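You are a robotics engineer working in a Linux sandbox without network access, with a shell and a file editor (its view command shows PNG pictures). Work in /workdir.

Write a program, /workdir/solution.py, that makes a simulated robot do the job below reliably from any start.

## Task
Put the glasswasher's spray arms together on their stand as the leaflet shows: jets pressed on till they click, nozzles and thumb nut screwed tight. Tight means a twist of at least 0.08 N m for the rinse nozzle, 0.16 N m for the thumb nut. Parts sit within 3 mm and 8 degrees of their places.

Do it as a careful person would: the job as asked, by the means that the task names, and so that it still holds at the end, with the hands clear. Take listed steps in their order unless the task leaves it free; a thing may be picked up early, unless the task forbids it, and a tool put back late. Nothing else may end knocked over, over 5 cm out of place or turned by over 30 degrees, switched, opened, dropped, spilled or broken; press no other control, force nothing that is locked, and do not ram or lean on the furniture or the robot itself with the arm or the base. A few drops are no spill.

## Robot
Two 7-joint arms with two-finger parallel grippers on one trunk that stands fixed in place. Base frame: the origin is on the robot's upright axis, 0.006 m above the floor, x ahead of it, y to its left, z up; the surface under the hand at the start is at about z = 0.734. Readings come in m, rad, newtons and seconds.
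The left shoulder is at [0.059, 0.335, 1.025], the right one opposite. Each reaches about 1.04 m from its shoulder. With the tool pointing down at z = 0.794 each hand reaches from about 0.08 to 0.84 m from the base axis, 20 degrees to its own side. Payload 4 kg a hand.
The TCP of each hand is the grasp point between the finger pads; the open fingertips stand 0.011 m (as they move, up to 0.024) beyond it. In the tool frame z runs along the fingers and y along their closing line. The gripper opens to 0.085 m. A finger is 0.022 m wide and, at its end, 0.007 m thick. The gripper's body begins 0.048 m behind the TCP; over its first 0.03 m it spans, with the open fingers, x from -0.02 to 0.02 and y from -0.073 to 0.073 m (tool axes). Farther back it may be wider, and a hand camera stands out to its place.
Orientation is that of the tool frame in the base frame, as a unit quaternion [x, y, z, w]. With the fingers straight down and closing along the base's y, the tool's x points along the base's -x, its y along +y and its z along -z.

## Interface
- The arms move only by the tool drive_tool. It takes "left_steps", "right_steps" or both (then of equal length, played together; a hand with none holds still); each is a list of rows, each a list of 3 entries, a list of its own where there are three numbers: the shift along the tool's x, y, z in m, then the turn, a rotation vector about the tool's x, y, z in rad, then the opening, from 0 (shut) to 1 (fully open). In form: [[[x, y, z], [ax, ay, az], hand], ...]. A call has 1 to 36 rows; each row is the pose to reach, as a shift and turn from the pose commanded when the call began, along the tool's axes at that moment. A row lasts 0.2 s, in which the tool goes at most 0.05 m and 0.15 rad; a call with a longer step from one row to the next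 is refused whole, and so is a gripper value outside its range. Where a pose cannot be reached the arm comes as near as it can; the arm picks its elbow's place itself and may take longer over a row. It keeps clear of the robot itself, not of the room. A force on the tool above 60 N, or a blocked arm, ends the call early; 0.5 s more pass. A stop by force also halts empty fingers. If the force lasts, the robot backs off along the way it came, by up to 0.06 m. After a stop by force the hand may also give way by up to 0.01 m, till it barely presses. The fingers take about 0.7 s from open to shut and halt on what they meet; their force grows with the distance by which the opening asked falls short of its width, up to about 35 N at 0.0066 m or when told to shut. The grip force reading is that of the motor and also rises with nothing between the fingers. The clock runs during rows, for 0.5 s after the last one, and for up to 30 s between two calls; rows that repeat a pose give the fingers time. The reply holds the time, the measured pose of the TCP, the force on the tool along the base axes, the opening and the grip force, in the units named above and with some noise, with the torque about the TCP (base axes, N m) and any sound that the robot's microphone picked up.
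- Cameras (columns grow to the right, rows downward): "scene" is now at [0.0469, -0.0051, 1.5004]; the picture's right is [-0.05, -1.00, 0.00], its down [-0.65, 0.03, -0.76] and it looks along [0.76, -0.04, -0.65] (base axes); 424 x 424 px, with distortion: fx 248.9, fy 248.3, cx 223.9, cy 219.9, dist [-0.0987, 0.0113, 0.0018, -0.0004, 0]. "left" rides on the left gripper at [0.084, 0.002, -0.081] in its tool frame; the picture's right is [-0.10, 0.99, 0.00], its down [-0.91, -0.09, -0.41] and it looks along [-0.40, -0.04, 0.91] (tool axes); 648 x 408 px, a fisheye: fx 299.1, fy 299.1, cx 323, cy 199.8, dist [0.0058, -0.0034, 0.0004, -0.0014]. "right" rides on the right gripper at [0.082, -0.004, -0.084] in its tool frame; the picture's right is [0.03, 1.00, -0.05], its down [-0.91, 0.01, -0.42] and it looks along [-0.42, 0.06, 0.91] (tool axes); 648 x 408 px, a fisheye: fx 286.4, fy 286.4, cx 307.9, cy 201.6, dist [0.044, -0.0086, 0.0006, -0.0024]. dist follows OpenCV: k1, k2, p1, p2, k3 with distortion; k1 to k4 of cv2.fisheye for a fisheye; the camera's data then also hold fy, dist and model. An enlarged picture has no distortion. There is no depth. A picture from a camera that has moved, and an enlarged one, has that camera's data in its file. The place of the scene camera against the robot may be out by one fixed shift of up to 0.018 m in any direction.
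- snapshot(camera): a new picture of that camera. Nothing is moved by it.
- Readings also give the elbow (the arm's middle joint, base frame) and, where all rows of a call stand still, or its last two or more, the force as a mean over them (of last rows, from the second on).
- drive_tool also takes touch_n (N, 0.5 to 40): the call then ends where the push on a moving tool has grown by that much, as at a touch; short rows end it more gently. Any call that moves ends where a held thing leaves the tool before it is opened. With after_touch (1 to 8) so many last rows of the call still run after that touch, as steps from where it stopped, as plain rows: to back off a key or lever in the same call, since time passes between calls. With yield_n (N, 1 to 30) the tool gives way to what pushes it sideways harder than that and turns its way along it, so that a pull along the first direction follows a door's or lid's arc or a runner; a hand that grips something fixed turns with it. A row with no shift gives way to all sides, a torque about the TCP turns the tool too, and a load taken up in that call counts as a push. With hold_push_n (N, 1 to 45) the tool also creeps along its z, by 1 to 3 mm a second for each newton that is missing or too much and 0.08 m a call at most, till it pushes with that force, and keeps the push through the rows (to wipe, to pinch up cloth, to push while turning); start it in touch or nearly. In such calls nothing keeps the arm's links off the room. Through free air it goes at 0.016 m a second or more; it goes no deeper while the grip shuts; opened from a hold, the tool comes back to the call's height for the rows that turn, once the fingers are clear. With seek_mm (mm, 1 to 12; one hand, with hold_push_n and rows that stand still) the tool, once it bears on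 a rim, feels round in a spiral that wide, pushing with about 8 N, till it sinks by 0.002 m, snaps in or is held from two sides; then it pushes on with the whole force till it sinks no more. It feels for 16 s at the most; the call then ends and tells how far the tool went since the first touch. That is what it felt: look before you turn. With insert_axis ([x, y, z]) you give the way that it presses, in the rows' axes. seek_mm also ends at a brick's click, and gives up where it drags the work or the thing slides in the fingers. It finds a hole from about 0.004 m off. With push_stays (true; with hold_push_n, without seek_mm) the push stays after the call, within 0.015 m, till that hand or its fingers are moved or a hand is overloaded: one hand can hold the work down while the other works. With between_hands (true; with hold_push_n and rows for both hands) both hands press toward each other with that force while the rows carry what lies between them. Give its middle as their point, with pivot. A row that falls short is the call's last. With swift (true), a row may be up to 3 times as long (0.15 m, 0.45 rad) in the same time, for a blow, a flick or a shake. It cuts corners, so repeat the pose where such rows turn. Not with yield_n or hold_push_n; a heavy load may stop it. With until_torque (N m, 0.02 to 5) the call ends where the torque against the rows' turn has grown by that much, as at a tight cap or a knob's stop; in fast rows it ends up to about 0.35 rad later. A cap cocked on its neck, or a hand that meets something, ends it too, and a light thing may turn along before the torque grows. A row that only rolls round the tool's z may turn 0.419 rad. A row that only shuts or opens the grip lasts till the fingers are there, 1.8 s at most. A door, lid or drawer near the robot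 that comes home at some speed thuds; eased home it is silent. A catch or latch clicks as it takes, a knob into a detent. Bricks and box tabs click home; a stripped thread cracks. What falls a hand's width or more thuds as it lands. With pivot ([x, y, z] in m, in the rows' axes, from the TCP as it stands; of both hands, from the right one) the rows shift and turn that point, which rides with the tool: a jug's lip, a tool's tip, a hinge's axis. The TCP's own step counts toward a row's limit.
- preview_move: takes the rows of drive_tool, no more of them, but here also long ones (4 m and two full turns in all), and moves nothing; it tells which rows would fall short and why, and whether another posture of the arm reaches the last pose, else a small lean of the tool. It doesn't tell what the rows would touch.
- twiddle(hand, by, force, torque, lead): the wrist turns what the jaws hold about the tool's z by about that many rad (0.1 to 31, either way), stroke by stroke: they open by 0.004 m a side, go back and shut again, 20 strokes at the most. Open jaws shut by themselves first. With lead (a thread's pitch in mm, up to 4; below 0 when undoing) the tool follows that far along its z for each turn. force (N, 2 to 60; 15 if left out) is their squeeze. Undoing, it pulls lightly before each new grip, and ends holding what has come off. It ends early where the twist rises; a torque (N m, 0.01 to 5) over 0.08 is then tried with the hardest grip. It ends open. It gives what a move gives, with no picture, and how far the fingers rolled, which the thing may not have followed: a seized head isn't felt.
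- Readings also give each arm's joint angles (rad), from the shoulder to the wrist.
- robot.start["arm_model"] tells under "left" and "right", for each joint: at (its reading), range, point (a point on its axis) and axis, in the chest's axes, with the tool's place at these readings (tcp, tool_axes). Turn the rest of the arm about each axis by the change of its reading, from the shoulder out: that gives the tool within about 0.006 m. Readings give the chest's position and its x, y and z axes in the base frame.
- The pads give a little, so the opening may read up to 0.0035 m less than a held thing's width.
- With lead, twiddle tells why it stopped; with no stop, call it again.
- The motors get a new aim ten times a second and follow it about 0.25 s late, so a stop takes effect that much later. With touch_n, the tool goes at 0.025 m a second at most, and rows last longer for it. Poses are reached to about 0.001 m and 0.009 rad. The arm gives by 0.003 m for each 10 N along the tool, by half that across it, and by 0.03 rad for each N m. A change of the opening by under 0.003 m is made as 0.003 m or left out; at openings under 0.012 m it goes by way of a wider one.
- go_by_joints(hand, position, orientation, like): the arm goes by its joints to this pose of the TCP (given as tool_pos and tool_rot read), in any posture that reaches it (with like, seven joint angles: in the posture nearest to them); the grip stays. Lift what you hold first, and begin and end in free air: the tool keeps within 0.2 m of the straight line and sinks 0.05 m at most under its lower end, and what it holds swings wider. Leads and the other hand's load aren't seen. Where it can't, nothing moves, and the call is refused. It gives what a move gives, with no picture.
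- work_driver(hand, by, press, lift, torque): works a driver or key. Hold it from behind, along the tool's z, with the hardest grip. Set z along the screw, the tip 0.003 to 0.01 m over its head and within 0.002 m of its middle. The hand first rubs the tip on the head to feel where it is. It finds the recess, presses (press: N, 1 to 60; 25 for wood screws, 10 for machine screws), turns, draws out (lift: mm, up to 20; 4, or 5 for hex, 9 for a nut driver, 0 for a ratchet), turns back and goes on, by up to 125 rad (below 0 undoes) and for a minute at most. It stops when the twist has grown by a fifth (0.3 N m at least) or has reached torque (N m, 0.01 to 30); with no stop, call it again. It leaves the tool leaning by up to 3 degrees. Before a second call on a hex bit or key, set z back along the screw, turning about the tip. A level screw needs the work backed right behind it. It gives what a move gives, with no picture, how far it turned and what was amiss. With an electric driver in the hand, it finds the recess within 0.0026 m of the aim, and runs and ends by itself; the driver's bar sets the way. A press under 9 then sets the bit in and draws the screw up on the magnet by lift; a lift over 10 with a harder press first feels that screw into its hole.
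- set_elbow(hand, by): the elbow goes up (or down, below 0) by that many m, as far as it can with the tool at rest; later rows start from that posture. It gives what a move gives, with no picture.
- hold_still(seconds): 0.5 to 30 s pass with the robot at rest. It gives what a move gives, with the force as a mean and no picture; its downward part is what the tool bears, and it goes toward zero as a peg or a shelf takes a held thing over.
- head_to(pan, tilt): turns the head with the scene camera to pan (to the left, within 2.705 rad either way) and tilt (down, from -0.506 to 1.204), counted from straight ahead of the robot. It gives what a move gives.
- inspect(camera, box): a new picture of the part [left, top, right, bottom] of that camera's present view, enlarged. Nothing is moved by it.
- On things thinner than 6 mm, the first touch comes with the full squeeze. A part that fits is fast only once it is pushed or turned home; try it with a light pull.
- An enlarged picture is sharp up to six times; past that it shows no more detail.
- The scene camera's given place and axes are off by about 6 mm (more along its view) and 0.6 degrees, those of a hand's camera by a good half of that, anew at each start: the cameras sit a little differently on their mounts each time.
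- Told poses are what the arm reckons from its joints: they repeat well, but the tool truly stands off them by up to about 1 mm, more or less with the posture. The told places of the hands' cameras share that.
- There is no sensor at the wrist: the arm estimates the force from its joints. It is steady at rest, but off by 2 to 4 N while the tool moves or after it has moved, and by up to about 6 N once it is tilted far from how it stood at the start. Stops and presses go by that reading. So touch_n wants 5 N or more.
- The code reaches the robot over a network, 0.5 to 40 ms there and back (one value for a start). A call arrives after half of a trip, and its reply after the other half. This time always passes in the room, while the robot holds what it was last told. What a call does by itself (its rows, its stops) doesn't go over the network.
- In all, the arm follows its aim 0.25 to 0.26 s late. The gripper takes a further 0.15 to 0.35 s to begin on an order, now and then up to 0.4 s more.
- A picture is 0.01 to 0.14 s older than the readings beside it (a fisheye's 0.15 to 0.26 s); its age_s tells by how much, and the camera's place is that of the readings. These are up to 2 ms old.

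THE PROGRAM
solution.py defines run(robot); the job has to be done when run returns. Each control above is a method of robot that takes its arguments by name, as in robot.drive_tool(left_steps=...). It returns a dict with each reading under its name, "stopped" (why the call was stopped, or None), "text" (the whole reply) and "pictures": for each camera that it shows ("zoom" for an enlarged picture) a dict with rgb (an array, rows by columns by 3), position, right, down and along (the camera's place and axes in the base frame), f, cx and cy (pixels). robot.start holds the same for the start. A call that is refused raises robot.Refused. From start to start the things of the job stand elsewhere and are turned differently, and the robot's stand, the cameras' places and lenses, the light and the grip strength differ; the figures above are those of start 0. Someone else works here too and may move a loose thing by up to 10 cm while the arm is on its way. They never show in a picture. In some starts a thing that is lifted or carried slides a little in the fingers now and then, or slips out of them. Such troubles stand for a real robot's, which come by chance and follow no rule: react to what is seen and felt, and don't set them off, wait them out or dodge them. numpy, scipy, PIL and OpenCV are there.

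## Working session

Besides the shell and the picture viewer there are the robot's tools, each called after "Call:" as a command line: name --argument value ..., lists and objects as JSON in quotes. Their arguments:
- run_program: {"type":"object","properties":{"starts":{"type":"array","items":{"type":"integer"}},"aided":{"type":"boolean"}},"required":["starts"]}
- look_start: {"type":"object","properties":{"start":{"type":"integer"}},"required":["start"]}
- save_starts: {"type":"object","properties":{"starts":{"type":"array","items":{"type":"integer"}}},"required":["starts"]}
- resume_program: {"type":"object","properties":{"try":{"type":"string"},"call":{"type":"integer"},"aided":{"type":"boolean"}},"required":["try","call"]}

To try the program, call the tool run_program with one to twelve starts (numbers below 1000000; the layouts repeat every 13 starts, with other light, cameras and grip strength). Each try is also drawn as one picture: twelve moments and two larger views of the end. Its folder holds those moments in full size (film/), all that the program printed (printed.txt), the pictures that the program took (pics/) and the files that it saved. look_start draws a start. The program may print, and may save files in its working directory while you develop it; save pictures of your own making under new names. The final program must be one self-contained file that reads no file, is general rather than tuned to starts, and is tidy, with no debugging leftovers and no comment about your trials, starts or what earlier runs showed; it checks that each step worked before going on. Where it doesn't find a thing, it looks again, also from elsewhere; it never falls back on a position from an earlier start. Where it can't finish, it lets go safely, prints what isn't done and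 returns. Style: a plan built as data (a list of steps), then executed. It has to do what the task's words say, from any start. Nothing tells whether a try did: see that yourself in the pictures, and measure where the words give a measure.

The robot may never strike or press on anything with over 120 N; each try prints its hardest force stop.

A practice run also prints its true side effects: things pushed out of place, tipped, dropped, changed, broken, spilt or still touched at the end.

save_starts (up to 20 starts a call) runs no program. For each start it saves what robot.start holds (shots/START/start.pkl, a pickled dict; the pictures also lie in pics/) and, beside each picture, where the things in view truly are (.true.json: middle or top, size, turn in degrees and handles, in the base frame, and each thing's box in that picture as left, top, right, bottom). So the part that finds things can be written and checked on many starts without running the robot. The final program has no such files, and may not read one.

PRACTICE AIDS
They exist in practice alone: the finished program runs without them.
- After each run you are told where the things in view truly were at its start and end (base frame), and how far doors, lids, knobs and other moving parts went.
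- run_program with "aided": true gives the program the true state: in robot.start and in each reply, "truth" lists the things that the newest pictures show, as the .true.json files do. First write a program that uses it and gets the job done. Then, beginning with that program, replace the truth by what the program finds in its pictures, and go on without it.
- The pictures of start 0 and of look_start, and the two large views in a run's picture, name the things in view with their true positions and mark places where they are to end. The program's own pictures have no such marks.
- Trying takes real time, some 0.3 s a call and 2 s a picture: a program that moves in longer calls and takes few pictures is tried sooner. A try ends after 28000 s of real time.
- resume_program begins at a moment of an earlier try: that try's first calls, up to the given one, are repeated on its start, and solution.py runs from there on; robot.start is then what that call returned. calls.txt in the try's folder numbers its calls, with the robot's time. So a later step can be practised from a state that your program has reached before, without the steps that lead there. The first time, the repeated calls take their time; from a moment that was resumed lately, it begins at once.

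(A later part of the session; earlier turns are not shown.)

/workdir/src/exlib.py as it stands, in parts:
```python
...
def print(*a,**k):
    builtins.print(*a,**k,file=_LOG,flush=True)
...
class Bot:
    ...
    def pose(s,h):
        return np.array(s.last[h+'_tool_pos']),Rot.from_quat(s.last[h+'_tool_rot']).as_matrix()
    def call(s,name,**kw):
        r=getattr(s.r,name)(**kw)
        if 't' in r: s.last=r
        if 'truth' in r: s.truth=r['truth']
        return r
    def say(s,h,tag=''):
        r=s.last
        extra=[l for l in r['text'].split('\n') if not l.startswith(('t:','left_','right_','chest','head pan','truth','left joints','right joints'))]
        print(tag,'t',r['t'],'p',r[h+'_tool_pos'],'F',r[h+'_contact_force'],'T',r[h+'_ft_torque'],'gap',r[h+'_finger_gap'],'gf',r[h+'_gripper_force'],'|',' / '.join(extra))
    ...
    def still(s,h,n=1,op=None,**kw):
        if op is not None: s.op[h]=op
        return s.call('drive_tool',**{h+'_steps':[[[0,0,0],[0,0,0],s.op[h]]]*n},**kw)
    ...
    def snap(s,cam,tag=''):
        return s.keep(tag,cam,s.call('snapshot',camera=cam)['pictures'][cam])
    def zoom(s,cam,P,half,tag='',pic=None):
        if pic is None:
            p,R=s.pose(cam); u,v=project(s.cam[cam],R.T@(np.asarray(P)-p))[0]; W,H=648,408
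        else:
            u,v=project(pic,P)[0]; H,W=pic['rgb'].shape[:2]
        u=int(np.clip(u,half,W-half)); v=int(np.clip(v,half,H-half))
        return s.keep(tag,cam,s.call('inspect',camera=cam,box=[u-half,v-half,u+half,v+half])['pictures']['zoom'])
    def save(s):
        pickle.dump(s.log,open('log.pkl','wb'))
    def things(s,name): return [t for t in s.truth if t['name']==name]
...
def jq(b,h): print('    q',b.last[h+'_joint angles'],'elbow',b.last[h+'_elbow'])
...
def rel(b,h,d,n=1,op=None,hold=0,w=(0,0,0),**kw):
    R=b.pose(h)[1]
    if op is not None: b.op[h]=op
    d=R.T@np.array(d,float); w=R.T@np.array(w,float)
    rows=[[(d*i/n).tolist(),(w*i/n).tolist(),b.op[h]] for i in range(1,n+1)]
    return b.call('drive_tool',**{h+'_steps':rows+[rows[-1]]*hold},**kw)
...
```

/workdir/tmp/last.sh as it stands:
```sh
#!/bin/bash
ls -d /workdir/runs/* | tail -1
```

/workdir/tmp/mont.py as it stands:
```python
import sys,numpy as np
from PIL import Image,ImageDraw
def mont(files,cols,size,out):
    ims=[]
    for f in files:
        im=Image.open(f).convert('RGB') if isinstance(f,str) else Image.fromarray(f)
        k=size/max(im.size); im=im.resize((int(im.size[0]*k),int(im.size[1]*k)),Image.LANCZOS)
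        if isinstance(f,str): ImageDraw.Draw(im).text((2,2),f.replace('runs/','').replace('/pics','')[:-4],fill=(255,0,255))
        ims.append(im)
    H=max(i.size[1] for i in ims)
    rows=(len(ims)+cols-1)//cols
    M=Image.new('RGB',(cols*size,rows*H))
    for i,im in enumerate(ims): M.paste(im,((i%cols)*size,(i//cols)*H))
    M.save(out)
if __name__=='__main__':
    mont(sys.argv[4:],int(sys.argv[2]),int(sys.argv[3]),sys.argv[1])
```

Call:
resume_program --try "008_start0" --call 113 --aided true

```text
start 0: the program ran to its end; ended at 234 s after 81 calls; force stops 0; side effects: spray nozzle is still touched; picture: runs/010_start0/film.png
truly, at the start (base frame, m): spindle stand middle [0.729, -0.067, 0.806], turned -69.0 degrees; bearing bush middle [0.573, -0.329, 0.745], turned -89.0 degrees; wash arm middle [0.743, 0.354, 0.752], turned -10.0 degrees; spacer sleeve middle [0.744, -0.363, 0.754], turned 157.0 degrees; rinse arm middle [0.677, -0.484, 0.749], turned -16.0 degrees; bearing bush middle [0.548, -0.384, 0.745], turned 11.0 degrees; wash jet middle [0.791, 0.259, 0.747], turned 75.0 degrees; wash jet middle [0.689, 0.273, 0.747], turned -137.0 degrees; wash jet middle [0.675, 0.203, 0.747], turned 87.0 degrees; wash jet middle [0.776, 0.178, 0.747], turned 176.0 degrees; rinse nozzle middle [0.655, -0.345, 0.749], turned 145.0 degrees; rinse nozzle middle [0.632, -0.388, 0.749], turned -6.0 degrees; thumb nut middle [0.718, -0.422, 0.748], turned -159.0 degrees; parts tray middle [0.673, -0.405, 0.741], turned -95.0 degrees; parts tray middle [0.736, 0.269, 0.741], turned -93.0 degrees
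truly, at the end (base frame, m): spindle stand middle [0.621, -0.068, 0.806], turned -76.0 degrees; wash arm middle [0.621, -0.069, 0.785], turned -78.0 degrees; spacer sleeve middle [0.621, -0.068, 0.812], turned 169.0 degrees; rinse arm middle [0.621, -0.068, 0.84], turned 14.0 degrees; bearing bush middle [0.548, -0.384, 0.745], turned 11.0 degrees; wash jet middle [0.791, 0.259, 0.747], turned 75.0 degrees; wash jet middle [0.607, -0.001, 0.801], turned -136.0 degrees; wash jet middle [0.595, 0.056, 0.801], turned 90.0 degrees; wash jet middle [0.776, 0.178, 0.747], turned 176.0 degrees; rinse nozzle middle [0.522, -0.093, 0.854], turned -110.0 degrees; rinse nozzle middle [0.632, -0.388, 0.749], turned -6.0 degrees; thumb nut middle [0.718, -0.422, 0.748], turned -159.0 degrees; parts tray middle [0.736, 0.269, 0.741], turned -93.0 degrees; parts tray middle [0.673, -0.405, 0.741], turned -95.0 degrees
```

```bash
cd /workdir; d=$(tmp/last.sh); cat $d/log.txt | cut -c1-190; tail -1 $d/calls.txt; python3 tmp/mont.py tmp/a.png 4 420 $(ls $d/pics/*zoom.png)
```

```text
over t 137.1 p [0.5947, 0.0561, 0.8371] F [0.3, -0.5, 0.1] T [0.15, 0.04, -0.07] gap 0.0 gf 28.0 | 
touch t 139.1 p [0.5953, 0.0557, 0.83] F [0.8, 0.8, 1.2] T [-0.05, 0.3, -0.07] gap 0.0 gf 27.6 | stopped in row 7 (left hand): the force on the tool changed by as much as was asked; the comm
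in t 140.2 p [0.5948, 0.0558, 0.8296] F [0.9, 0.9, 2.4] T [-0.11, 0.28, -0.07] gap 0.0 gf 27.2 | 
in t 141.3 p [0.5953, 0.0558, 0.8293] F [0.6, 1.3, 3.9] T [-0.09, 0.29, -0.06] gap 0.0 gf 25.1 | 
in t 142.4 p [0.5955, 0.0557, 0.8288] F [0.6, 1.7, 6.6] T [-0.11, 0.29, -0.08] gap 0.0 gf 24.5 | 
in t 143.5 p [0.5957, 0.0557, 0.8285] F [0.5, 1.9, 8.1] T [-0.11, 0.28, -0.06] gap 0.0 gf 24.7 | 
in t 144.6 p [0.5959, 0.056, 0.8283] F [0.2, 2.1, 9.5] T [-0.07, 0.31, -0.07] gap 0.0 gf 25.1 | 
in t 145.8 p [0.5961, 0.056, 0.828] F [0.2, 2.3, 11.1] T [-0.08, 0.31, -0.07] gap 0.0 gf 24.7 | 
in t 146.9 p [0.5962, 0.056, 0.8275] F [0.0, 2.6, 13.3] T [-0.06, 0.32, -0.07] gap 0.0 gf 24.6 | 
in t 148.0 p [0.5966, 0.056, 0.8272] F [-0.3, 2.9, 14.9] T [-0.05, 0.33, -0.08] gap 0.0 gf 25.1 | 
in t 149.1 p [0.5974, 0.0562, 0.827] F [-0.6, 3.3, 16.5] T [-0.04, 0.34, -0.08] gap 0.0 gf 24.7 | 
in t 150.2 p [0.5975, 0.0565, 0.8263] F [-1.0, 5.2, 18.0] T [-0.12, 0.28, -0.07] gap 0.0 gf 24.8 | heard: snap
      spindle stand [0.621, -0.068, 0.806] -76.0 0 [0.734, 0.878]
      wash arm [0.621, -0.069, 0.785] -78.0 0 [0.771, 0.8]
over t 153.2 p [0.6073, -0.0015, 0.8385] F [0.7, 0.9, 0.1] T [-0.05, 0.16, -0.03] gap 0.0 gf 28.2 | 
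touch t 154.7 p [0.6073, -0.0018, 0.8329] F [-0.8, 0.8, 1.3] T [-0.06, -0.09, 0.05] gap 0.0 gf 24.7 | stopped in row 5 (left hand): the force on the tool changed by as much as was asked; the
in t 155.8 p [0.6067, -0.0018, 0.833] F [-0.4, 0.5, 2.9] T [0.01, -0.09, 0.03] gap 0.0 gf 24.6 | 
in t 156.9 p [0.607, -0.0018, 0.8329] F [-0.8, 0.9, 4.5] T [0.03, -0.06, 0.04] gap 0.0 gf 25.2 | 
in t 158.0 p [0.6075, -0.0017, 0.8325] F [-1.3, 1.3, 5.9] T [0.05, -0.05, 0.02] gap 0.0 gf 24.9 | 
in t 159.1 p [0.6075, -0.0016, 0.8322] F [-1.2, 1.5, 8.4] T [0.04, -0.05, 0.03] gap 0.0 gf 24.7 | 
in t 160.2 p [0.6078, -0.0017, 0.832] F [-1.7, 1.8, 9.7] T [0.05, -0.05, 0.03] gap 0.0 gf 24.5 | 
in t 161.4 p [0.6085, -0.0016, 0.8318] F [-2.2, 2.1, 12.2] T [0.08, -0.04, 0.03] gap 0.0 gf 24.8 | 
in t 162.5 p [0.6085, -0.0013, 0.8311] F [-2.1, 2.6, 13.3] T [0.09, -0.11, 0.0] gap 0.0 gf 25.1 | heard: snap
      spindle stand [0.621, -0.068, 0.806] -76.0 0 [0.734, 0.878]
      wash arm [0.621, -0.069, 0.785] -78.0 0 [0.771, 0.8]
grip t 174.1 p [0.7442, -0.363, 0.7779] F [0.2, 0.4, 0.3] T [-0.12, 0.01, -0.01] gap 0.0265 gf 35.0 | 
      spindle stand [0.621, -0.068, 0.806] -76.0 0 [0.734, 0.878]
      spacer sleeve [0.622, -0.068, 0.914] 170.0 0 [0.898, 0.93]
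    q [0.572, 0.84, 0.33, 0.942, -0.243, 1.391, -0.059] elbow [0.3269, -0.164, 1.3051]
over t 178.9 p [0.6206, -0.0676, 0.9211] F [-0.9, -0.2, 1.3] T [-0.17, -0.03, -0.32] gap 0.0265 gf 34.5 | 
down t 184.4 p [0.6211, -0.0682, 0.8365] F [-0.1, -0.3, 3.4] T [-0.07, 0.07, 0.14] gap 0.0265 gf 34.5 | 
      spacer sleeve [0.621, -0.068, 0.812] 170.0 0 [0.796, 0.828]
open t 185.5 p [0.6211, -0.0685, 0.8353] F [0.3, 0.1, 1.1] T [-0.07, -0.1, 0.1] gap 0.0405 gf 0.1 | 
      spacer sleeve [0.621, -0.068, 0.812] 170.0 0 [0.796, 0.828]
grip t 194.9 p [0.6768, -0.4843, 0.7679] F [0.1, -1.0, 0.8] T [-0.06, 0.24, -0.07] gap 0.0365 gf 35.0 | 
      spindle stand [0.621, -0.068, 0.806] -76.0 0 [0.734, 0.878]
      rinse arm [0.622, -0.069, 0.908] 14.0 0 [0.896, 0.92]
    q [0.571, 0.846, 0.333, 0.963, -0.253, 1.365, -0.052] elbow [0.329, -0.164, 1.3018]
over t 201.7 p [0.6193, -0.0677, 0.9103] F [-0.5, 0.0, -1.8] T [-0.18, -0.06, -0.14] gap 0.0365 gf 35.0 | 
down t 207.2 p [0.6206, -0.0681, 0.8585] F [2.5, -1.4, 4.1] T [-0.16, 0.06, -0.14] gap 0.0365 gf 34.9 | 
      rinse arm [0.62, -0.068, 0.84] 14.0 0 [0.828, 0.852]
open t 209.2 p [0.6206, -0.0681, 0.8587] F [0.8, 0.0, 1.4] T [-0.15, 0.05, -0.11] gap 0.0513 gf 0.1 | 
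      rinse arm [0.62, -0.068, 0.84] 14.0 0 [0.828, 0.852]
grip t 216.7 p [0.6549, -0.3447, 0.7641] F [1.0, 0.2, 0.2] T [-0.01, 0.05, -0.14] gap 0.0219 gf 35.0 | 
      rinse arm [0.62, -0.068, 0.84] 14.0 0 [0.828, 0.852]
    q [0.438, 0.634, -0.056, 1.459, 0.037, 1.049, 1.306] elbow [0.288, -0.229, 1.3638]
over t 224.2 p [0.5225, -0.0929, 0.8812] F [1.4, -1.5, 0.8] T [0.14, 0.16, -0.15] gap 0.0219 gf 35.1 | 
in t 225.3 p [0.5229, -0.0928, 0.8797] F [1.3, -1.4, 0.9] T [0.06, 0.22, -0.12] gap 0.0219 gf 34.5 | 
     (array([ 0.523, -0.093,  0.865]), np.float64(-1.9373154697137058), [0.853, 0.876])
      rinse arm [0.62, -0.068, 0.84] 14.0 0 [0.828, 0.852]
in t 226.4 p [0.5227, -0.093, 0.8779] F [1.2, -0.4, 0.5] T [-0.03, 0.16, -0.02] gap 0.0219 gf 34.8 | 
     (array([ 0.523, -0.093,  0.863]), np.float64(-1.9373154697137058), [0.851, 0.874])
      rinse arm [0.62, -0.068, 0.84] 14.0 0 [0.828, 0.852]
in t 227.5 p [0.5226, -0.093, 0.8754] F [1.5, 0.0, 0.0] T [-0.19, 0.2, -0.08] gap 0.0219 gf 34.9 | 
     (array([ 0.523, -0.093,  0.86 ]), np.float64(-1.9373154697137058), [0.849, 0.872])
      rinse arm [0.621, -0.069, 0.84] 14.0 0 [0.828, 0.852]
in t 228.6 p [0.5226, -0.093, 0.8742] F [1.4, -0.7, -1.0] T [-0.27, 0.2, -0.08] gap 0.0219 gf 34.6 | 
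     (array([ 0.523, -0.093,  0.859]), np.float64(-1.9198621771937625), [0.848, 0.87])
      rinse arm [0.621, -0.069, 0.84] 14.0 0 [0.828, 0.852]
in t 229.8 p [0.5224, -0.0931, 0.8737] F [0.6, -0.7, 0.6] T [-0.3, 0.03, -0.13] gap 0.0219 gf 34.9 | 
     (array([ 0.523, -0.093,  0.858]), np.float64(-1.9373154697137058), [0.847, 0.87])
      rinse arm [0.621, -0.069, 0.84] 14.0 0 [0.828, 0.852]
in t 230.9 p [0.5224, -0.0929, 0.8726] F [-0.1, -1.0, 2.6] T [-0.02, -0.2, -0.11] gap 0.0219 gf 34.6 | 
     (array([ 0.523, -0.093,  0.857]), np.float64(-1.9198621771937625), [0.846, 0.869])
      rinse arm [0.621, -0.069, 0.84] 14.0 1 [0.827, 0.853]
in t 232.0 p [0.5225, -0.093, 0.8716] F [-0.7, -1.1, 3.3] T [-0.04, -0.21, -0.09] gap 0.0219 gf 35.2 | 
     (array([ 0.523, -0.093,  0.856]), np.float64(-1.9198621771937625), [0.845, 0.868])
      rinse arm [0.621, -0.069, 0.84] 14.0 1 [0.826, 0.855]
in t 233.1 p [0.522, -0.0929, 0.8704] F [-1.3, -1.0, 4.2] T [-0.15, -0.26, -0.2] gap 0.0224 gf 34.2 | 
     (array([ 0.522, -0.093,  0.855]), np.float64(-1.9198621771937625), [0.844, 0.867])
      rinse arm [0.621, -0.068, 0.84] 14.0 2 [0.824, 0.856]
in t 234.2 p [0.5217, -0.0931, 0.8689] F [-2.9, -1.6, 5.1] T [-0.07, -0.25, -0.1] gap 0.0224 gf 34.7 | 
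     (array([ 0.522, -0.093,  0.854]), np.float64(-1.9198621771937625), [0.842, 0.866])
      rinse arm [0.621, -0.068, 0.84] 14.0 3 [0.822, 0.858]
194 234.2 s inspect
```

View /workdir/tmp/a.png

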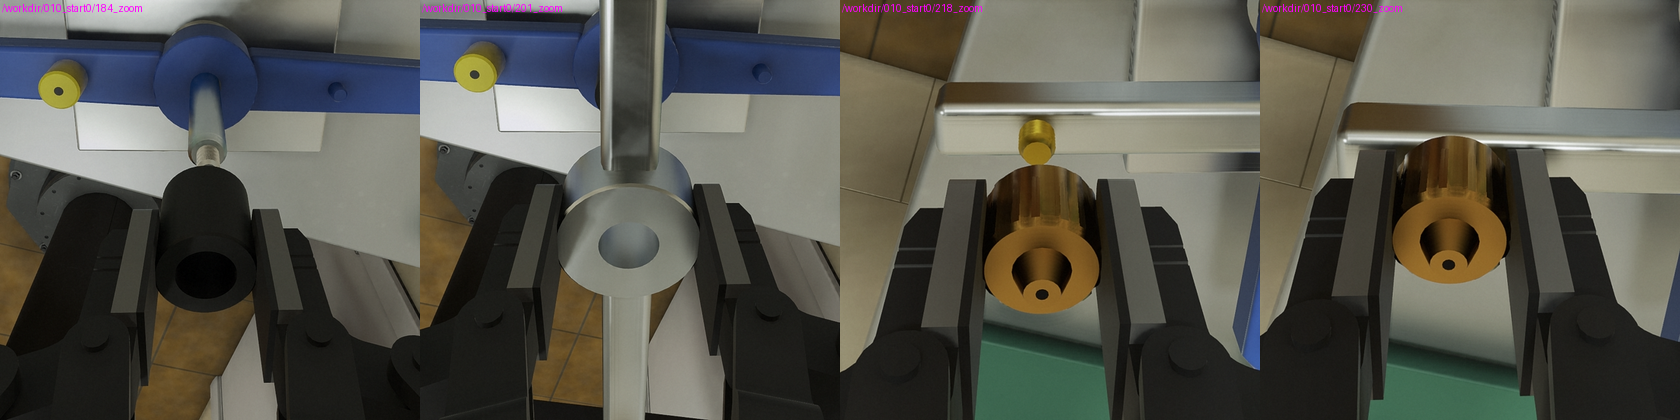

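```bash
cd /workdir; cat src/exlib.py - > solution.py <<'E'
def run(robot):
    b=Bot(robot); h='right'
    def st():
        b.snap(h); t=[t for t in b.truth if t['name']=='rinse nozzle' and t['centre'][2]>0.8]+b.things('rinse arm')
        print('      ',[(x['centre'],x['yaw'],x['tilt'],x['foot_top_z']) for x in t])
    rel(b,h,0.0045*Z,2,hold=2); b.say(h); st()
    for i in range(4):
        rel(b,h,-0.0001*Z,3,w=-0.4*Z,hold=2); b.say(h,'turn'); st()
    for i in range(4):
        r=b.call('twiddle',hand=h,by=6.28,force=15,torque=0.12,lead=1.0); b.say(h,'twiddle'); st(); jq(b,h)
        print({k:v for k,v in b.last.items() if k not in ('truth','text') and not k.startswith(('left','right','chest'))})
    b.zoom(h,b.pose(h)[0]-0.02*Z,80)
    b.save()
E
```

```text
(no output)
```

Call:
resume_program --try "010_start0" --call 194 --aided true

```text
start 0: the program ran to its end; ended at 338 s after 21 calls; force stops 0; side effects: spray nozzle is still touched; picture: runs/011_start0/film.png
truly, at the start (base frame, m): spindle stand middle [0.729, -0.067, 0.806], turned -69.0 degrees; bearing bush middle [0.573, -0.329, 0.745], turned -89.0 degrees; wash arm middle [0.743, 0.354, 0.752], turned -10.0 degrees; spacer sleeve middle [0.744, -0.363, 0.754], turned 157.0 degrees; rinse arm middle [0.677, -0.484, 0.749], turned -16.0 degrees; bearing bush middle [0.548, -0.384, 0.745], turned 11.0 degrees; wash jet middle [0.791, 0.259, 0.747], turned 75.0 degrees; wash jet middle [0.689, 0.273, 0.747], turned -137.0 degrees; wash jet middle [0.675, 0.203, 0.747], turned 87.0 degrees; wash jet middle [0.776, 0.178, 0.747], turned 176.0 degrees; rinse nozzle middle [0.655, -0.345, 0.749], turned 145.0 degrees; rinse nozzle middle [0.632, -0.388, 0.749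], turned -6.0 degrees; thumb nut middle [0.718, -0.422, 0.748], turned -159.0 degrees; parts tray middle [0.673, -0.405, 0.741], turned -95.0 degrees; parts tray middle [0.736, 0.269, 0.741], turned -93.0 degrees
truly, at the end (base frame, m): spindle stand middle [0.621, -0.068, 0.806], turned -76.0 degrees; wash arm middle [0.621, -0.069, 0.785], turned -78.0 degrees; spacer sleeve middle [0.621, -0.069, 0.812], turned 168.0 degrees; rinse arm middle [0.621, -0.068, 0.841], turned 13.0 degrees; bearing bush middle [0.548, -0.384, 0.745], turned 11.0 degrees; wash jet middle [0.791, 0.259, 0.747], turned 75.0 degrees; wash jet middle [0.607, -0.001, 0.801], turned -137.0 degrees; wash jet middle [0.595, 0.056, 0.801], turned 90.0 degrees; wash jet middle [0.776, 0.178, 0.747], turned 176.0 degrees; rinse nozzle middle [0.522, -0.092, 0.849], turned -122.0 degrees; rinse nozzle middle [0.632, -0.388, 0.749], turned -6.0 degrees; thumb nut middle [0.718, -0.422, 0.748], turned -159.0 degrees; parts tray middle [0.736, 0.269, 0.741], turned -93.0 degrees; parts tray middle [0.673, -0.405, 0.741], turned -95.0 degrees
```

```bash
cd /workdir; d=$(tmp/last.sh); cat $d/log.txt | cut -c1-420; tail -1 $d/calls.txt
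```

```text
 t 235.6 p [0.5225, -0.0933, 0.8711] F [-0.5, 0.0, -0.3] T [-0.31, 0.13, -0.09] gap 0.0224 gf 35.4 | 
       [([0.523, -0.093, 0.856], -110.0, 1, [0.845, 0.868]), ([0.621, -0.068, 0.84], 14.0, 1, [0.825, 0.855])]
turn t 237.1 p [0.5224, -0.093, 0.8713] F [0.8, 1.1, 1.6] T [-0.16, 0.23, -0.11] gap 0.0219 gf 34.5 | 
       [([0.523, -0.093, 0.856], -132.0, 1, [0.845, 0.868]), ([0.621, -0.068, 0.84], 14.0, 1, [0.825, 0.855])]
turn t 238.6 p [0.5224, -0.0925, 0.8713] F [-0.3, 0.0, 1.1] T [-0.16, -0.13, 0.04] gap 0.0219 gf 34.1 | 
       [([0.523, -0.092, 0.856], -155.0, 1, [0.845, 0.868]), ([0.621, -0.068, 0.84], 14.0, 2, [0.825, 0.855])]
turn t 240.2 p [0.5224, -0.0925, 0.8713] F [0.1, -0.7, 0.6] T [0.26, 0.15, -0.24] gap 0.0219 gf 35.0 | 
       [([0.523, -0.092, 0.856], -178.0, 1, [0.845, 0.868]), ([0.621, -0.068, 0.84], 14.0, 1, [0.826, 0.855])]
turn t 241.7 p [0.5224, -0.0927, 0.8711] F [-0.6, -0.5, 1.3] T [-0.04, -0.09, -0.24] gap 0.0219 gf 34.9 | 
       [([0.523, -0.093, 0.856], 159.0, 2, [0.845, 0.868]), ([0.621, -0.068, 0.84], 14.0, 2, [0.825, 0.855])]
twiddle t 263.7 p [0.521, -0.0917, 0.8721] F [0.6, 0.0, 1.0] T [0.08, 0.13, -0.13] gap 0.034 gf 0.1 | fingers rolled: 6.283 / strokes: 3
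       [([0.522, -0.091, 0.853], 161.0, 3, [0.841, 0.865]), ([0.621, -0.069, 0.84], 13.0, 3, [0.823, 0.858])]
    q [0.979, 0.798, 0.902, 1.525, -0.667, 1.147, -2.862] elbow [0.2359, -0.0822, 1.3149]
{'stopped': None, 't': 263.7, 'head pan, tilt': [-0.049, 0.702], 'fingers rolled': 6.283, 'strokes': 3, 'pictures': {}}
twiddle t 295.4 p [0.5214, -0.0921, 0.8769] F [-0.5, 0.3, 1.3] T [-0.11, -0.05, -0.13] gap 0.0327 gf 0.0 | fingers rolled: 6.283 / strokes: 3
       [([0.522, -0.093, 0.853], 162.0, 2, [0.841, 0.864]), ([0.621, -0.069, 0.84], 14.0, 2, [0.824, 0.856])]
    q [0.929, 0.754, 0.799, 1.522, -0.585, 1.112, -2.916] elbow [0.2399, -0.1011, 1.328]
{'stopped': None, 't': 295.4, 'head pan, tilt': [-0.049, 0.702], 'fingers rolled': 6.283, 'strokes': 3, 'pictures': {}}
twiddle t 335.7 p [0.5213, -0.0924, 0.8837] F [1.5, -0.4, 1.2] T [0.06, 0.3, -0.13] gap 0.0 gf 28.2 | fingers rolled: 4.782 / strokes: 3 / stopped: the grip shut on nothing
       [([0.522, -0.092, 0.849], -122.0, 4, [0.837, 0.861]), ([0.621, -0.068, 0.841], 13.0, 4, [0.821, 0.86])]
    q [0.562, 0.648, 0.164, 1.491, -0.133, 1.019, -0.909] elbow [0.2779, -0.199, 1.36]
{'stopped': 'the grip shut on nothing', 't': 335.7, 'head pan, tilt': [-0.049, 0.702], 'fingers rolled': 4.782, 'strokes': 3, 'pictures': {}}
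twiddle t 337.8 p [0.5213, -0.0924, 0.8838] F [1.1, -0.5, 0.8] T [0.06, 0.32, -0.13] gap 0.0 gf 28.3 | fingers rolled: 0.0 / strokes: 0 / stopped: the jaws are shut, and hold nothing
       [([0.522, -0.092, 0.849], -122.0, 4, [0.837, 0.861]), ([0.621, -0.068, 0.841], 13.0, 4, [0.821, 0.86])]
    q [0.562, 0.646, 0.162, 1.491, -0.133, 1.019, -0.909] elbow [0.2779, -0.199, 1.36]
{'stopped': 'the jaws are shut, and hold nothing', 't': 337.8, 'head pan, tilt': [-0.049, 0.702], 'fingers rolled': 0.0, 'strokes': 0, 'pictures': {}}
215 337.8 s inspect
```

```bash
cd /workdir
cat >> src/exlib.py <<'E'
def roll(b,h,ang,dz=0,step=0.4,hold=0,**kw):
    n=int(np.ceil(abs(ang)/step))
    rows=[[[0,0,dz*i/n],[0,0,ang*i/n],b.op[h]] for i in range(1,n+1)]
    return b.call('drive_tool',**{h+'_steps':rows+[rows[-1]]*hold},**kw)
E
cat src/exlib.py - > solution.py <<'E'
def run(robot):
    b=Bot(robot); h='right'
    def st():
        t=[t for t in b.truth if t['name']=='rinse nozzle' and t['centre'][2]>0.8]+b.things('rinse arm')+b.things('spindle stand')
        print('      ',[(x['centre'],x['yaw'],x['tilt'],x['foot_top_z']) for x in t],b.last[h+'_joint angles'])
    rel(b,h,0.003*Z,2,hold=2); b.say(h); b.snap(h); st()
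    try: roll(b,h,4.0,0.0006,until_torque=0.05)
    except robot.Refused as e: print(e); roll(b,h,4.0,0,until_torque=0.05)
    b.say(h,'turn'); st()
    for i,tq in enumerate((0.1,0.1,0.15,0.15,0.15,0.2,0.3,0.5,0.8)):
        b.still(h,1,op=0.38); st()
        roll(b,h,-(2.6-b.last[h+'_joint angles'][6])); st()
        b.still(h,1,op=0); b.say(h,'grip')
        roll(b,h,5.2,until_torque=tq); b.say(h,f'turn {tq}'); st()
    b.zoom(h,b.pose(h)[0]-0.02*Z,80)
    b.save()
E
```

```text
(no output)
```

Call:
resume_program --try "010_start0" --call 194 --aided true

```text
start 0: the program ran to its end; ended at 312 s after 42 calls; force stops 0; side effects: the hand isn't clear of spray nozzle; picture: runs/012_start0/film.png
truly, at the start (base frame, m): spindle stand middle [0.729, -0.067, 0.806], turned -69.0 degrees; bearing bush middle [0.573, -0.329, 0.745], turned -89.0 degrees; wash arm middle [0.743, 0.354, 0.752], turned -10.0 degrees; spacer sleeve middle [0.744, -0.363, 0.754], turned 157.0 degrees; rinse arm middle [0.677, -0.484, 0.749], turned -16.0 degrees; bearing bush middle [0.548, -0.384, 0.745], turned 11.0 degrees; wash jet middle [0.791, 0.259, 0.747], turned 75.0 degrees; wash jet middle [0.689, 0.273, 0.747], turned -137.0 degrees; wash jet middle [0.675, 0.203, 0.747], turned 87.0 degrees; wash jet middle [0.776, 0.178, 0.747], turned 176.0 degrees; rinse nozzle middle [0.655, -0.345, 0.749], turned 145.0 degrees; rinse nozzle middle [0.632, -0.388, 0.749], turned -6.0 degrees; thumb nut middle [0.718, -0.422, 0.748], turned -159.0 degrees; parts tray middle [0.673, -0.405, 0.741], turned -95.0 degrees; parts tray middle [0.736, 0.269, 0.741], turned -93.0 degrees
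truly, at the end (base frame, m): spindle stand middle [0.63, -0.067, 0.806], turned -77.0 degrees; bearing bush middle [0.631, -0.067, 0.763], turned -48.0 degrees; wash arm middle [0.63, -0.067, 0.785], turned -79.0 degrees; spacer sleeve middle [0.63, -0.067, 0.812], turned 157.0 degrees; rinse arm middle [0.63, -0.067, 0.841], turned -10.0 degrees; bearing bush middle [0.548, -0.384, 0.745], turned 11.0 degrees; wash jet middle [0.791, 0.259, 0.747], turned 75.0 degrees; wash jet middle [0.618, 0.001, 0.801], turned -138.0 degrees; wash jet middle [0.607, 0.058, 0.801], turned 89.0 degrees; wash jet middle [0.776, 0.178, 0.747], turned 176.0 degrees; rinse nozzle middle [0.53, -0.05, 0.85], turned -150.0 degrees; rinse nozzle middle [0.632, -0.388, 0.749], turned -6.0 degrees; thumb nut middle [0.718, -0.422, 0.748], turned -159.0 degrees; parts tray middle [0.736, 0.269, 0.741], turned -93.0 degrees; parts tray middle [0.673, -0.405, 0.741], turned -95.0 degrees
```

```bash
cd /workdir; d=$(tmp/last.sh); cat $d/log.txt | sed 's/, (\[0.621, -0.068, 0.806\], -76.0, 0, \[0.734, 0.878\])//' | cut -c1-260; tail -1 $d/calls.txt
```

```text
 t 235.6 p [0.5222, -0.0932, 0.8697] F [-1.3, -0.8, 1.4] T [-0.07, 0.03, -0.12] gap 0.0224 gf 34.9 | 
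       [([0.522, -0.093, 0.855], -110.0, 2, [0.843, 0.867]), ([0.621, -0.068, 0.84], 14.0, 2, [0.824, 0.857])] [0.433, 0.668, -0.061, 1.501, 0.045, 0.976, 1.312]
turn t 236.4 p [0.5222, -0.0932, 0.8699] F [1.4, 0.5, 1.7] T [-0.25, 0.31, -0.22] gap 0.0224 gf 34.5 | stopped in row 1 (right hand): the torque grew by the amount asked; the commanded pose is now the measured one
       [([0.522, -0.093, 0.855], -114.0, 2, [0.843, 0.867]), ([0.621, -0.068, 0.84], 14.0, 2, [0.824, 0.857])] [0.469, 0.665, -0.002, 1.504, -0.002, 0.974, 1.285]
       [([0.522, -0.093, 0.853], -114.0, 4, [0.841, 0.865]), ([0.621, -0.068, 0.841], 14.0, 4, [0.821, 0.86])] [0.468, 0.665, -0.002, 1.503, -0.002, 0.976, 1.285]
       [([0.522, -0.093, 0.853], -114.0, 4, [0.841, 0.865]), ([0.621, -0.068, 0.841], 14.0, 4, [0.821, 0.86])] [-0.044, 0.892, -0.979, 1.482, 0.77, 1.182, 2.011]
grip t 240.4 p [0.5224, -0.0937, 0.8699] F [-0.1, 0.8, 1.8] T [0.05, -0.06, -0.05] gap 0.0216 gf 34.9 | 
turn 0.1 t 245.1 p [0.5226, -0.0929, 0.8706] F [-0.6, -0.1, 2.0] T [-0.15, -0.03, -0.29] gap 0.0219 gf 35.1 | 
       [([0.523, -0.093, 0.854], -52.0, 2, [0.843, 0.866]), ([0.621, -0.069, 0.84], 14.0, 2, [0.824, 0.856])] [1.101, 0.956, 1.239, 1.538, -0.93, 1.318, -1.883]
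       [([0.522, -0.093, 0.852], -52.0, 3, [0.84, 0.864]), ([0.621, -0.069, 0.841], 14.0, 3, [0.821, 0.86])] [1.094, 0.958, 1.234, 1.531, -0.929, 1.326, -1.885]
       [([0.522, -0.093, 0.852], -52.0, 3, [0.84, 0.864]), ([0.621, -0.069, 0.841], 14.0, 3, [0.821, 0.86])] [-0.087, 0.956, -1.114, 1.482, 0.88, 1.253, 1.225]
grip t 251.5 p [0.5219, -0.0931, 0.8696] F [-2.1, -1.4, 0.9] T [-0.05, -0.23, -0.14] gap 0.0224 gf 34.8 | 
turn 0.1 t 256.8 p [0.522, -0.0927, 0.8693] F [-1.4, 1.6, 1.5] T [-0.23, -0.44, -0.1] gap 0.0216 gf 34.7 | 
       [([0.522, -0.093, 0.852], 2.0, 3, [0.84, 0.864]), ([0.621, -0.068, 0.841], 14.0, 3, [0.822, 0.859])] [1.14, 1.1, 1.459, 1.532, -1.096, 1.494, -2.499]
       [([0.522, -0.094, 0.851], 2.0, 3, [0.839, 0.863]), ([0.621, -0.069, 0.841], 14.0, 3, [0.821, 0.86])] [1.14, 1.098, 1.459, 1.532, -1.096, 1.492, -2.499]
       [([0.522, -0.094, 0.851], 2.0, 3, [0.839, 0.863]), ([0.621, -0.069, 0.841], 14.0, 3, [0.821, 0.86])] [-0.112, 1.012, -1.208, 1.477, 0.956, 1.316, 1.075]
grip t 263.9 p [0.522, -0.0935, 0.8694] F [1.4, 0.3, 1.0] T [0.02, 0.11, -0.09] gap 0.0224 gf 35.0 | 
turn 0.15 t 268.4 p [0.5219, -0.0931, 0.8702] F [-0.6, 0.6, 1.4] T [-0.11, -0.01, -0.02] gap 0.0219 gf 34.8 | 
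       [([0.522, -0.093, 0.852], 66.0, 2, [0.841, 0.864]), ([0.621, -0.068, 0.84], 14.0, 2, [0.824, 0.857])] [1.147, 1.127, 1.503, 1.534, -1.126, 1.527, -2.587]
       [([0.522, -0.094, 0.85], 66.0, 3, [0.838, 0.862]), ([0.621, -0.069, 0.841], 14.0, 3, [0.822, 0.859])] [1.145, 1.126, 1.501, 1.534, -1.126, 1.525, -2.587]
       [([0.522, -0.094, 0.85], 66.0, 3, [0.838, 0.862]), ([0.621, -0.069, 0.841], 14.0, 3, [0.822, 0.859])] [-0.082, 0.951, -1.096, 1.478, 0.866, 1.248, 1.117]
grip t 275.4 p [0.5221, -0.0939, 0.8693] F [-0.6, -0.6, 0.8] T [-0.01, 0.17, -0.19] gap 0.0224 gf 34.7 | 
turn 0.15 t 276.6 p [0.522, -0.0935, 0.8701] F [0.6, 0.4, 3.3] T [-0.14, -0.01, -0.29] gap 0.0224 gf 35.1 | stopped in row 3 (right hand): the torque grew by the amount asked; the commanded pose is now the measured one
       [([0.522, -0.093, 0.851], 21.0, 2, [0.839, 0.863]), ([0.621, -0.069, 0.84], 14.0, 3, [0.823, 0.858])] [0.141, 0.744, -0.567, 1.489, 0.431, 1.037, 0.67]
       [([0.522, -0.093, 0.85], 21.0, 3, [0.838, 0.862]), ([0.621, -0.069, 0.841], 14.0, 3, [0.821, 0.86])] [0.141, 0.742, -0.569, 1.491, 0.433, 1.035, 0.67]
       [([0.522, -0.093, 0.85], 21.0, 3, [0.838, 0.862]), ([0.621, -0.069, 0.841], 14.0, 3, [0.821, 0.86])] [-0.147, 1.182, -1.473, 1.473, 1.168, 1.515, 2.122]
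grip t 281.2 p [0.5214, -0.0936, 0.8697] F [-0.3, 1.1, 1.2] T [-0.16, -0.06, -0.19] gap 0.0224 gf 34.3 | 
turn 0.15 t 282.3 p [0.5214, -0.0932, 0.8701] F [0.4, 0.0, 1.1] T [-0.18, 0.1, -0.2] gap 0.0219 gf 34.7 | stopped in row 3 (right hand): the torque grew by the amount asked; the commanded pose is now the measured one
       [([0.522, -0.093, 0.85], -6.0, 3, [0.838, 0.862]), ([0.621, -0.068, 0.841], 14.0, 3, [0.822, 0.859])] [-0.11, 1.0, -1.187, 1.475, 0.929, 1.3, 1.778]
       [([0.522, -0.092, 0.85], -6.0, 3, [0.838, 0.862]), ([0.621, -0.069, 0.841], 14.0, 3, [0.821, 0.86])] [-0.108, 1.002, -1.189, 1.473, 0.93, 1.302, 1.778]
       [([0.522, -0.092, 0.85], -6.0, 3, [0.838, 0.862]), ([0.621, -0.069, 0.841], 14.0, 3, [0.821, 0.86])] [-0.15, 1.21, -1.511, 1.47, 1.19, 1.545, 2.461]
grip t 285.8 p [0.5215, -0.0924, 0.8705] F [-0.6, 0.6, 1.9] T [-0.2, -0.23, -0.01] gap 0.0219 gf 34.9 | 
turn 0.2 t 288.2 p [0.521, -0.0884, 0.8723] F [0.2, -2.1, 2.1] T [-0.21, 0.14, -0.2] gap 0.0224 gf 34.8 | stopped in row 7 (right hand): the torque grew by the amount asked; the commanded pose is now the measured one
       [([0.521, -0.088, 0.851], -125.0, 3, [0.839, 0.862]), ([0.621, -0.068, 0.84], 11.0, 3, [0.823, 0.858])] [0.473, 0.658, 0.007, 1.504, -0.03, 0.972, 1.084]
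       [([0.521, -0.088, 0.849], -125.0, 3, [0.837, 0.861]), ([0.621, -0.068, 0.841], 11.0, 3, [0.822, 0.859])] [0.469, 0.658, 0.002, 1.506, -0.026, 0.969, 1.093]
       [([0.521, -0.088, 0.849], -125.0, 3, [0.837, 0.861]), ([0.621, -0.068, 0.841], 11.0, 3, [0.822, 0.859])] [-0.101, 0.969, -1.145, 1.484, 0.89, 1.251, 1.916]
grip t 292.4 p [0.5209, -0.0885, 0.8725] F [0.7, 0.4, 1.8] T [-0.34, 0.08, -0.19] gap 0.0224 gf 34.4 | 
turn 0.3 t 293.3 p [0.5204, -0.086, 0.8728] F [0.5, -1.0, 1.6] T [-0.08, -0.07, -0.27] gap 0.0216 gf 35.3 | stopped in row 2 (right hand): the torque grew by the amount asked; the commanded pose is now the measured one
       [([0.521, -0.085, 0.85], -123.0, 3, [0.838, 0.862]), ([0.621, -0.068, 0.84], 10.0, 3, [0.822, 0.859])] [-0.047, 0.899, -1.002, 1.477, 0.768, 1.187, 1.784]
       [([0.521, -0.085, 0.85], -123.0, 3, [0.838, 0.862]), ([0.621, -0.068, 0.841], 10.0, 3, [0.822, 0.859])] [-0.047, 0.899, -1.004, 1.477, 0.77, 1.187, 1.784]
       [([0.521, -0.085, 0.85], -123.0, 3, [0.838, 0.862]), ([0.621, -0.068, 0.841], 10.0, 3, [0.822, 0.859])] [-0.148, 1.197, -1.506, 1.471, 1.176, 1.524, 2.358]
grip t 296.6 p [0.5199, -0.0858, 0.8728] F [-0.4, 0.5, 1.0] T [0.0, -0.18, -0.14] gap 0.0224 gf 34.1 | 
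turn 0.5 t 302.1 p [0.5113, -0.0864, 0.8715] F [-1.5, -0.2, 2.6] T [0.1, 0.01, 0.03] gap 0.0 gf 28.3 | stopped in row 9 (right hand): the held thing left the tool; the commanded pose is now the measured one
       [([0.529, -0.071, 0.853], -137.0, 1, [0.842, 0.864]), ([0.63, -0.067, 0.84], 2.0, 1, [0.826, 0.854]), ([0.63, -0.067, 0.806], -77.0, 0, [0.734, 0.878])] [0.674, 0.667, 0.332, 1.524, -0.279, 1.011, -0.07]
       [([0.529, -0.057, 0.851], -146.0, 2, [0.84, 0.863]), ([0.63, -0.067, 0.84], -6.0, 2, [0.824, 0.856]), ([0.63, -0.067, 0.806], -77.0, 0, [0.734, 0.878])] [0.672, 0.668, 0.332, 1.52, -0.278, 1.011, -0.07]
       [([0.53, -0.05, 0.85], -150.0, 3, [0.838, 0.862]), ([0.63, -0.067, 0.841], -10.0, 3, [0.822, 0.859]), ([0.63, -0.067, 0.806], -77.0, 0, [0.734, 0.878])] [-0.089, 0.955, -1.121, 1.489, 0.85, 1.243, 1.73]
grip t 307.4 p [0.5124, -0.0858, 0.8711] F [-0.2, 0.5, 0.6] T [-0.23, -0.08, -0.31] gap 0.0 gf 28.4 | 
turn 0.8 t 312.2 p [0.5122, -0.0855, 0.8712] F [-0.4, -0.5, -0.7] T [0.08, -0.12, -0.21] gap 0.0 gf 28.5 | 
       [([0.53, -0.05, 0.85], -150.0, 3, [0.838, 0.862]), ([0.63, -0.067, 0.841], -10.0, 3, [0.822, 0.859]), ([0.63, -0.067, 0.806], -77.0, 0, [0.734, 0.878])] [1.108, 0.958, 1.246, 1.539, -0.944, 1.354, -2.093]
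236 312.2 s inspect
```

```bash
cd /workdir
grep -n "285.8" runs/012_start0/calls.txt; cat src/exlib.py - > solution.py <<'E'
def run(robot):
    b=Bot(robot); h='right'
    def st(tag):
        t=[t for t in b.truth if t['name']=='rinse nozzle' and t['centre'][2]>0.8]+b.things('rinse arm')
        p,R=b.pose(h); y=np.degrees(np.arctan2(R[1,0],R[0,0]))
        print(tag,'tool',round(y,1),'noz',t[0]['yaw'],'arm',t[1]['yaw'],'rel',t[0]['yaw']-t[1]['yaw'],'slip',round((y-t[0]['yaw'])%360,1),p,b.last[h+'_contact_force'],b.last[h+'_ft_torque'][2],b.last.get('heard',''))
    b.snap(h); st('0')
    roll(b,h,1.75,step=0.2,hold=2); st('fast')
    for i in range(16):
        roll(b,h,0.05,hold=2); st('+')
    for i in range(10):
        roll(b,h,-0.05,hold=2); st('-')
E
```

```text
222:222 285.8 s drive_tool
```

Call:
resume_program --try "012_start0" --call 222 --aided true

```text
start 0: the program ran to its end; ended at 317 s after 30 calls; force stops 0; side effects: spray nozzle is still touched; picture: runs/013_start0/film.png
truly, at the start (base frame, m): spindle stand middle [0.729, -0.067, 0.806], turned -69.0 degrees; bearing bush middle [0.573, -0.329, 0.745], turned -89.0 degrees; wash arm middle [0.743, 0.354, 0.752], turned -10.0 degrees; spacer sleeve middle [0.744, -0.363, 0.754], turned 157.0 degrees; rinse arm middle [0.677, -0.484, 0.749], turned -16.0 degrees; bearing bush middle [0.548, -0.384, 0.745], turned 11.0 degrees; wash jet middle [0.791, 0.259, 0.747], turned 75.0 degrees; wash jet middle [0.689, 0.273, 0.747], turned -137.0 degrees; wash jet middle [0.675, 0.203, 0.747], turned 87.0 degrees; wash jet middle [0.776, 0.178, 0.747], turned 176.0 degrees; rinse nozzle middle [0.655, -0.345, 0.749], turned 145.0 degrees; rinse nozzle middle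 [0.632, -0.388, 0.749], turned -6.0 degrees; thumb nut middle [0.718, -0.422, 0.748], turned -159.0 degrees; parts tray middle [0.673, -0.405, 0.741], turned -95.0 degrees; parts tray middle [0.736, 0.269, 0.741], turned -93.0 degrees
truly, at the end (base frame, m): spindle stand middle [0.621, -0.068, 0.806], turned -76.0 degrees; wash arm middle [0.621, -0.069, 0.785], turned -78.0 degrees; spacer sleeve middle [0.621, -0.068, 0.812], turned 168.0 degrees; rinse arm middle [0.621, -0.068, 0.841], turned 12.0 degrees; bearing bush middle [0.548, -0.384, 0.745], turned 11.0 degrees; wash jet middle [0.791, 0.259, 0.747], turned 75.0 degrees; wash jet middle [0.607, -0.001, 0.801], turned -137.0 degrees; wash jet middle [0.595, 0.056, 0.801], turned 90.0 degrees; wash jet middle [0.776, 0.178, 0.747], turned 176.0 degrees; rinse nozzle middle [0.521, -0.09, 0.849], turned -102.0 degrees; rinse nozzle middle [0.632, -0.388, 0.749], turned -6.0 degrees; thumb nut middle [0.718, -0.422, 0.748], turned -159.0 degrees; parts tray middle [0.736, 0.269, 0.741], turned -93.0 degrees; parts tray middle [0.673, -0.405, 0.741], turned -95.0 degrees
```

```bash
cd /workdir; d=$(tmp/last.sh); cat $d/log.txt
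```

```text
0 tool -144.3 noz -6.0 arm 13.0 rel -19.0 slip 221.7 [ 0.5216 -0.0926  0.8703] [-0.6, 0.6, 1.9] -0.01 
fast tool 115.4 noz -108.0 arm 14.0 rel -122.0 slip 223.4 [ 0.5216 -0.0919  0.8717] [-1.1, 0.4, 6.5] -0.02 
+ tool 112.4 noz -111.0 arm 14.0 rel -125.0 slip 223.4 [ 0.5216 -0.0921  0.8717] [-1.3, 1.1, 6.1] 0.06 
+ tool 109.8 noz -113.0 arm 13.0 rel -126.0 slip 222.8 [ 0.5216 -0.0912  0.8719] [-0.9, 0.9, 5.7] 0.05 
+ tool 106.8 noz -116.0 arm 13.0 rel -129.0 slip 222.8 [ 0.5216 -0.0912  0.8719] [-0.4, 1.4, 6.0] -0.08 
+ tool 104.0 noz -119.0 arm 13.0 rel -132.0 slip 223.0 [ 0.5215 -0.0911  0.8718] [-0.8, 1.9, 6.4] -0.02 
+ tool 101.1 noz -122.0 arm 13.0 rel -135.0 slip 223.1 [ 0.5214 -0.0909  0.8717] [-1.3, 1.1, 7.0] -0.05 
+ tool 98.5 noz -125.0 arm 13.0 rel -138.0 slip 223.5 [ 0.5214 -0.0913  0.8718] [-0.6, 0.3, 6.6] 0.06 
+ tool 95.6 noz -128.0 arm 13.0 rel -141.0 slip 223.6 [ 0.5214 -0.091   0.8718] [-1.8, 1.9, 6.5] 0.04 
+ tool 92.9 noz -130.0 arm 12.0 rel -142.0 slip 222.9 [ 0.5209 -0.0902  0.8718] [-0.2, 3.6, 5.7] 0.13 
+ tool 90.2 noz -131.0 arm 11.0 rel -142.0 slip 221.2 [ 0.5208 -0.0892  0.8722] [-0.4, 4.5, 5.0] 0.26 
+ tool 87.6 noz -131.0 arm 11.0 rel -142.0 slip 218.6 [ 0.521  -0.0892  0.8723] [0.6, 4.6, 4.9] 0.36 
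+ tool 84.4 noz -131.0 arm 12.0 rel -143.0 slip 215.4 [ 0.5212 -0.0898  0.8715] [-0.5, 3.6, 5.3] 0.17 
+ tool 81.8 noz -131.0 arm 11.0 rel -142.0 slip 212.8 [ 0.521  -0.0897  0.8713] [0.4, 3.3, 5.2] 0.09 
+ tool 78.7 noz -131.0 arm 12.0 rel -143.0 slip 209.7 [ 0.5211 -0.0903  0.8712] [-1.0, 3.1, 4.0] 0.13 
+ tool 75.8 noz -131.0 arm 12.0 rel -143.0 slip 206.8 [ 0.5206 -0.0906  0.871 ] [-2.0, 2.8, 3.3] 0.13 
+ tool 72.5 noz -130.0 arm 12.0 rel -142.0 slip 202.5 [ 0.5206 -0.0918  0.8705] [-3.8, 0.6, 3.7] -0.07 
+ tool 70.0 noz -130.0 arm 12.0 rel -142.0 slip 200.0 [ 0.5203 -0.0921  0.8704] [-2.9, 1.3, 3.9] -0.05 
- tool 71.9 noz -129.0 arm 13.0 rel -142.0 slip 200.9 [ 0.5207 -0.0938  0.8704] [-2.6, -1.5, 4.2] -0.24 
- tool 74.9 noz -126.0 arm 13.0 rel -139.0 slip 200.9 [ 0.5209 -0.094   0.8705] [-2.1, -2.2, 3.6] -0.35 
- tool 77.7 noz -123.0 arm 13.0 rel -136.0 slip 200.7 [ 0.521  -0.094   0.8706] [-2.3, -2.7, 4.2] -0.37 
- tool 80.9 noz -120.0 arm 13.0 rel -133.0 slip 200.9 [ 0.5211 -0.0937  0.8707] [-2.2, -2.2, 4.3] -0.35 
- tool 83.5 noz -117.0 arm 13.0 rel -130.0 slip 200.5 [ 0.5211 -0.0937  0.8707] [-1.9, -1.2, 3.3] -0.29 
- tool 86.6 noz -114.0 arm 12.0 rel -126.0 slip 200.6 [ 0.5211 -0.0933  0.8706] [-1.3, -0.5, 2.8] -0.44 
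- tool 89.4 noz -111.0 arm 12.0 rel -123.0 slip 200.4 [ 0.5212 -0.0926  0.8708] [-1.4, -0.6, 4.0] -0.32 
- tool 92.4 noz -108.0 arm 12.0 rel -120.0 slip 200.4 [ 0.5214 -0.0931  0.8708] [-1.7, -0.1, 4.1] -0.2 
- tool 95.2 noz -105.0 arm 12.0 rel -117.0 slip 200.2 [ 0.5212 -0.0923  0.8705] [-1.3, 0.3, 4.1] -0.25 
- tool 98.2 noz -102.0 arm 12.0 rel -114.0 slip 200.2 [ 0.5214 -0.0922  0.8708] [-1.0, -1.3, 4.6] -0.16 
```

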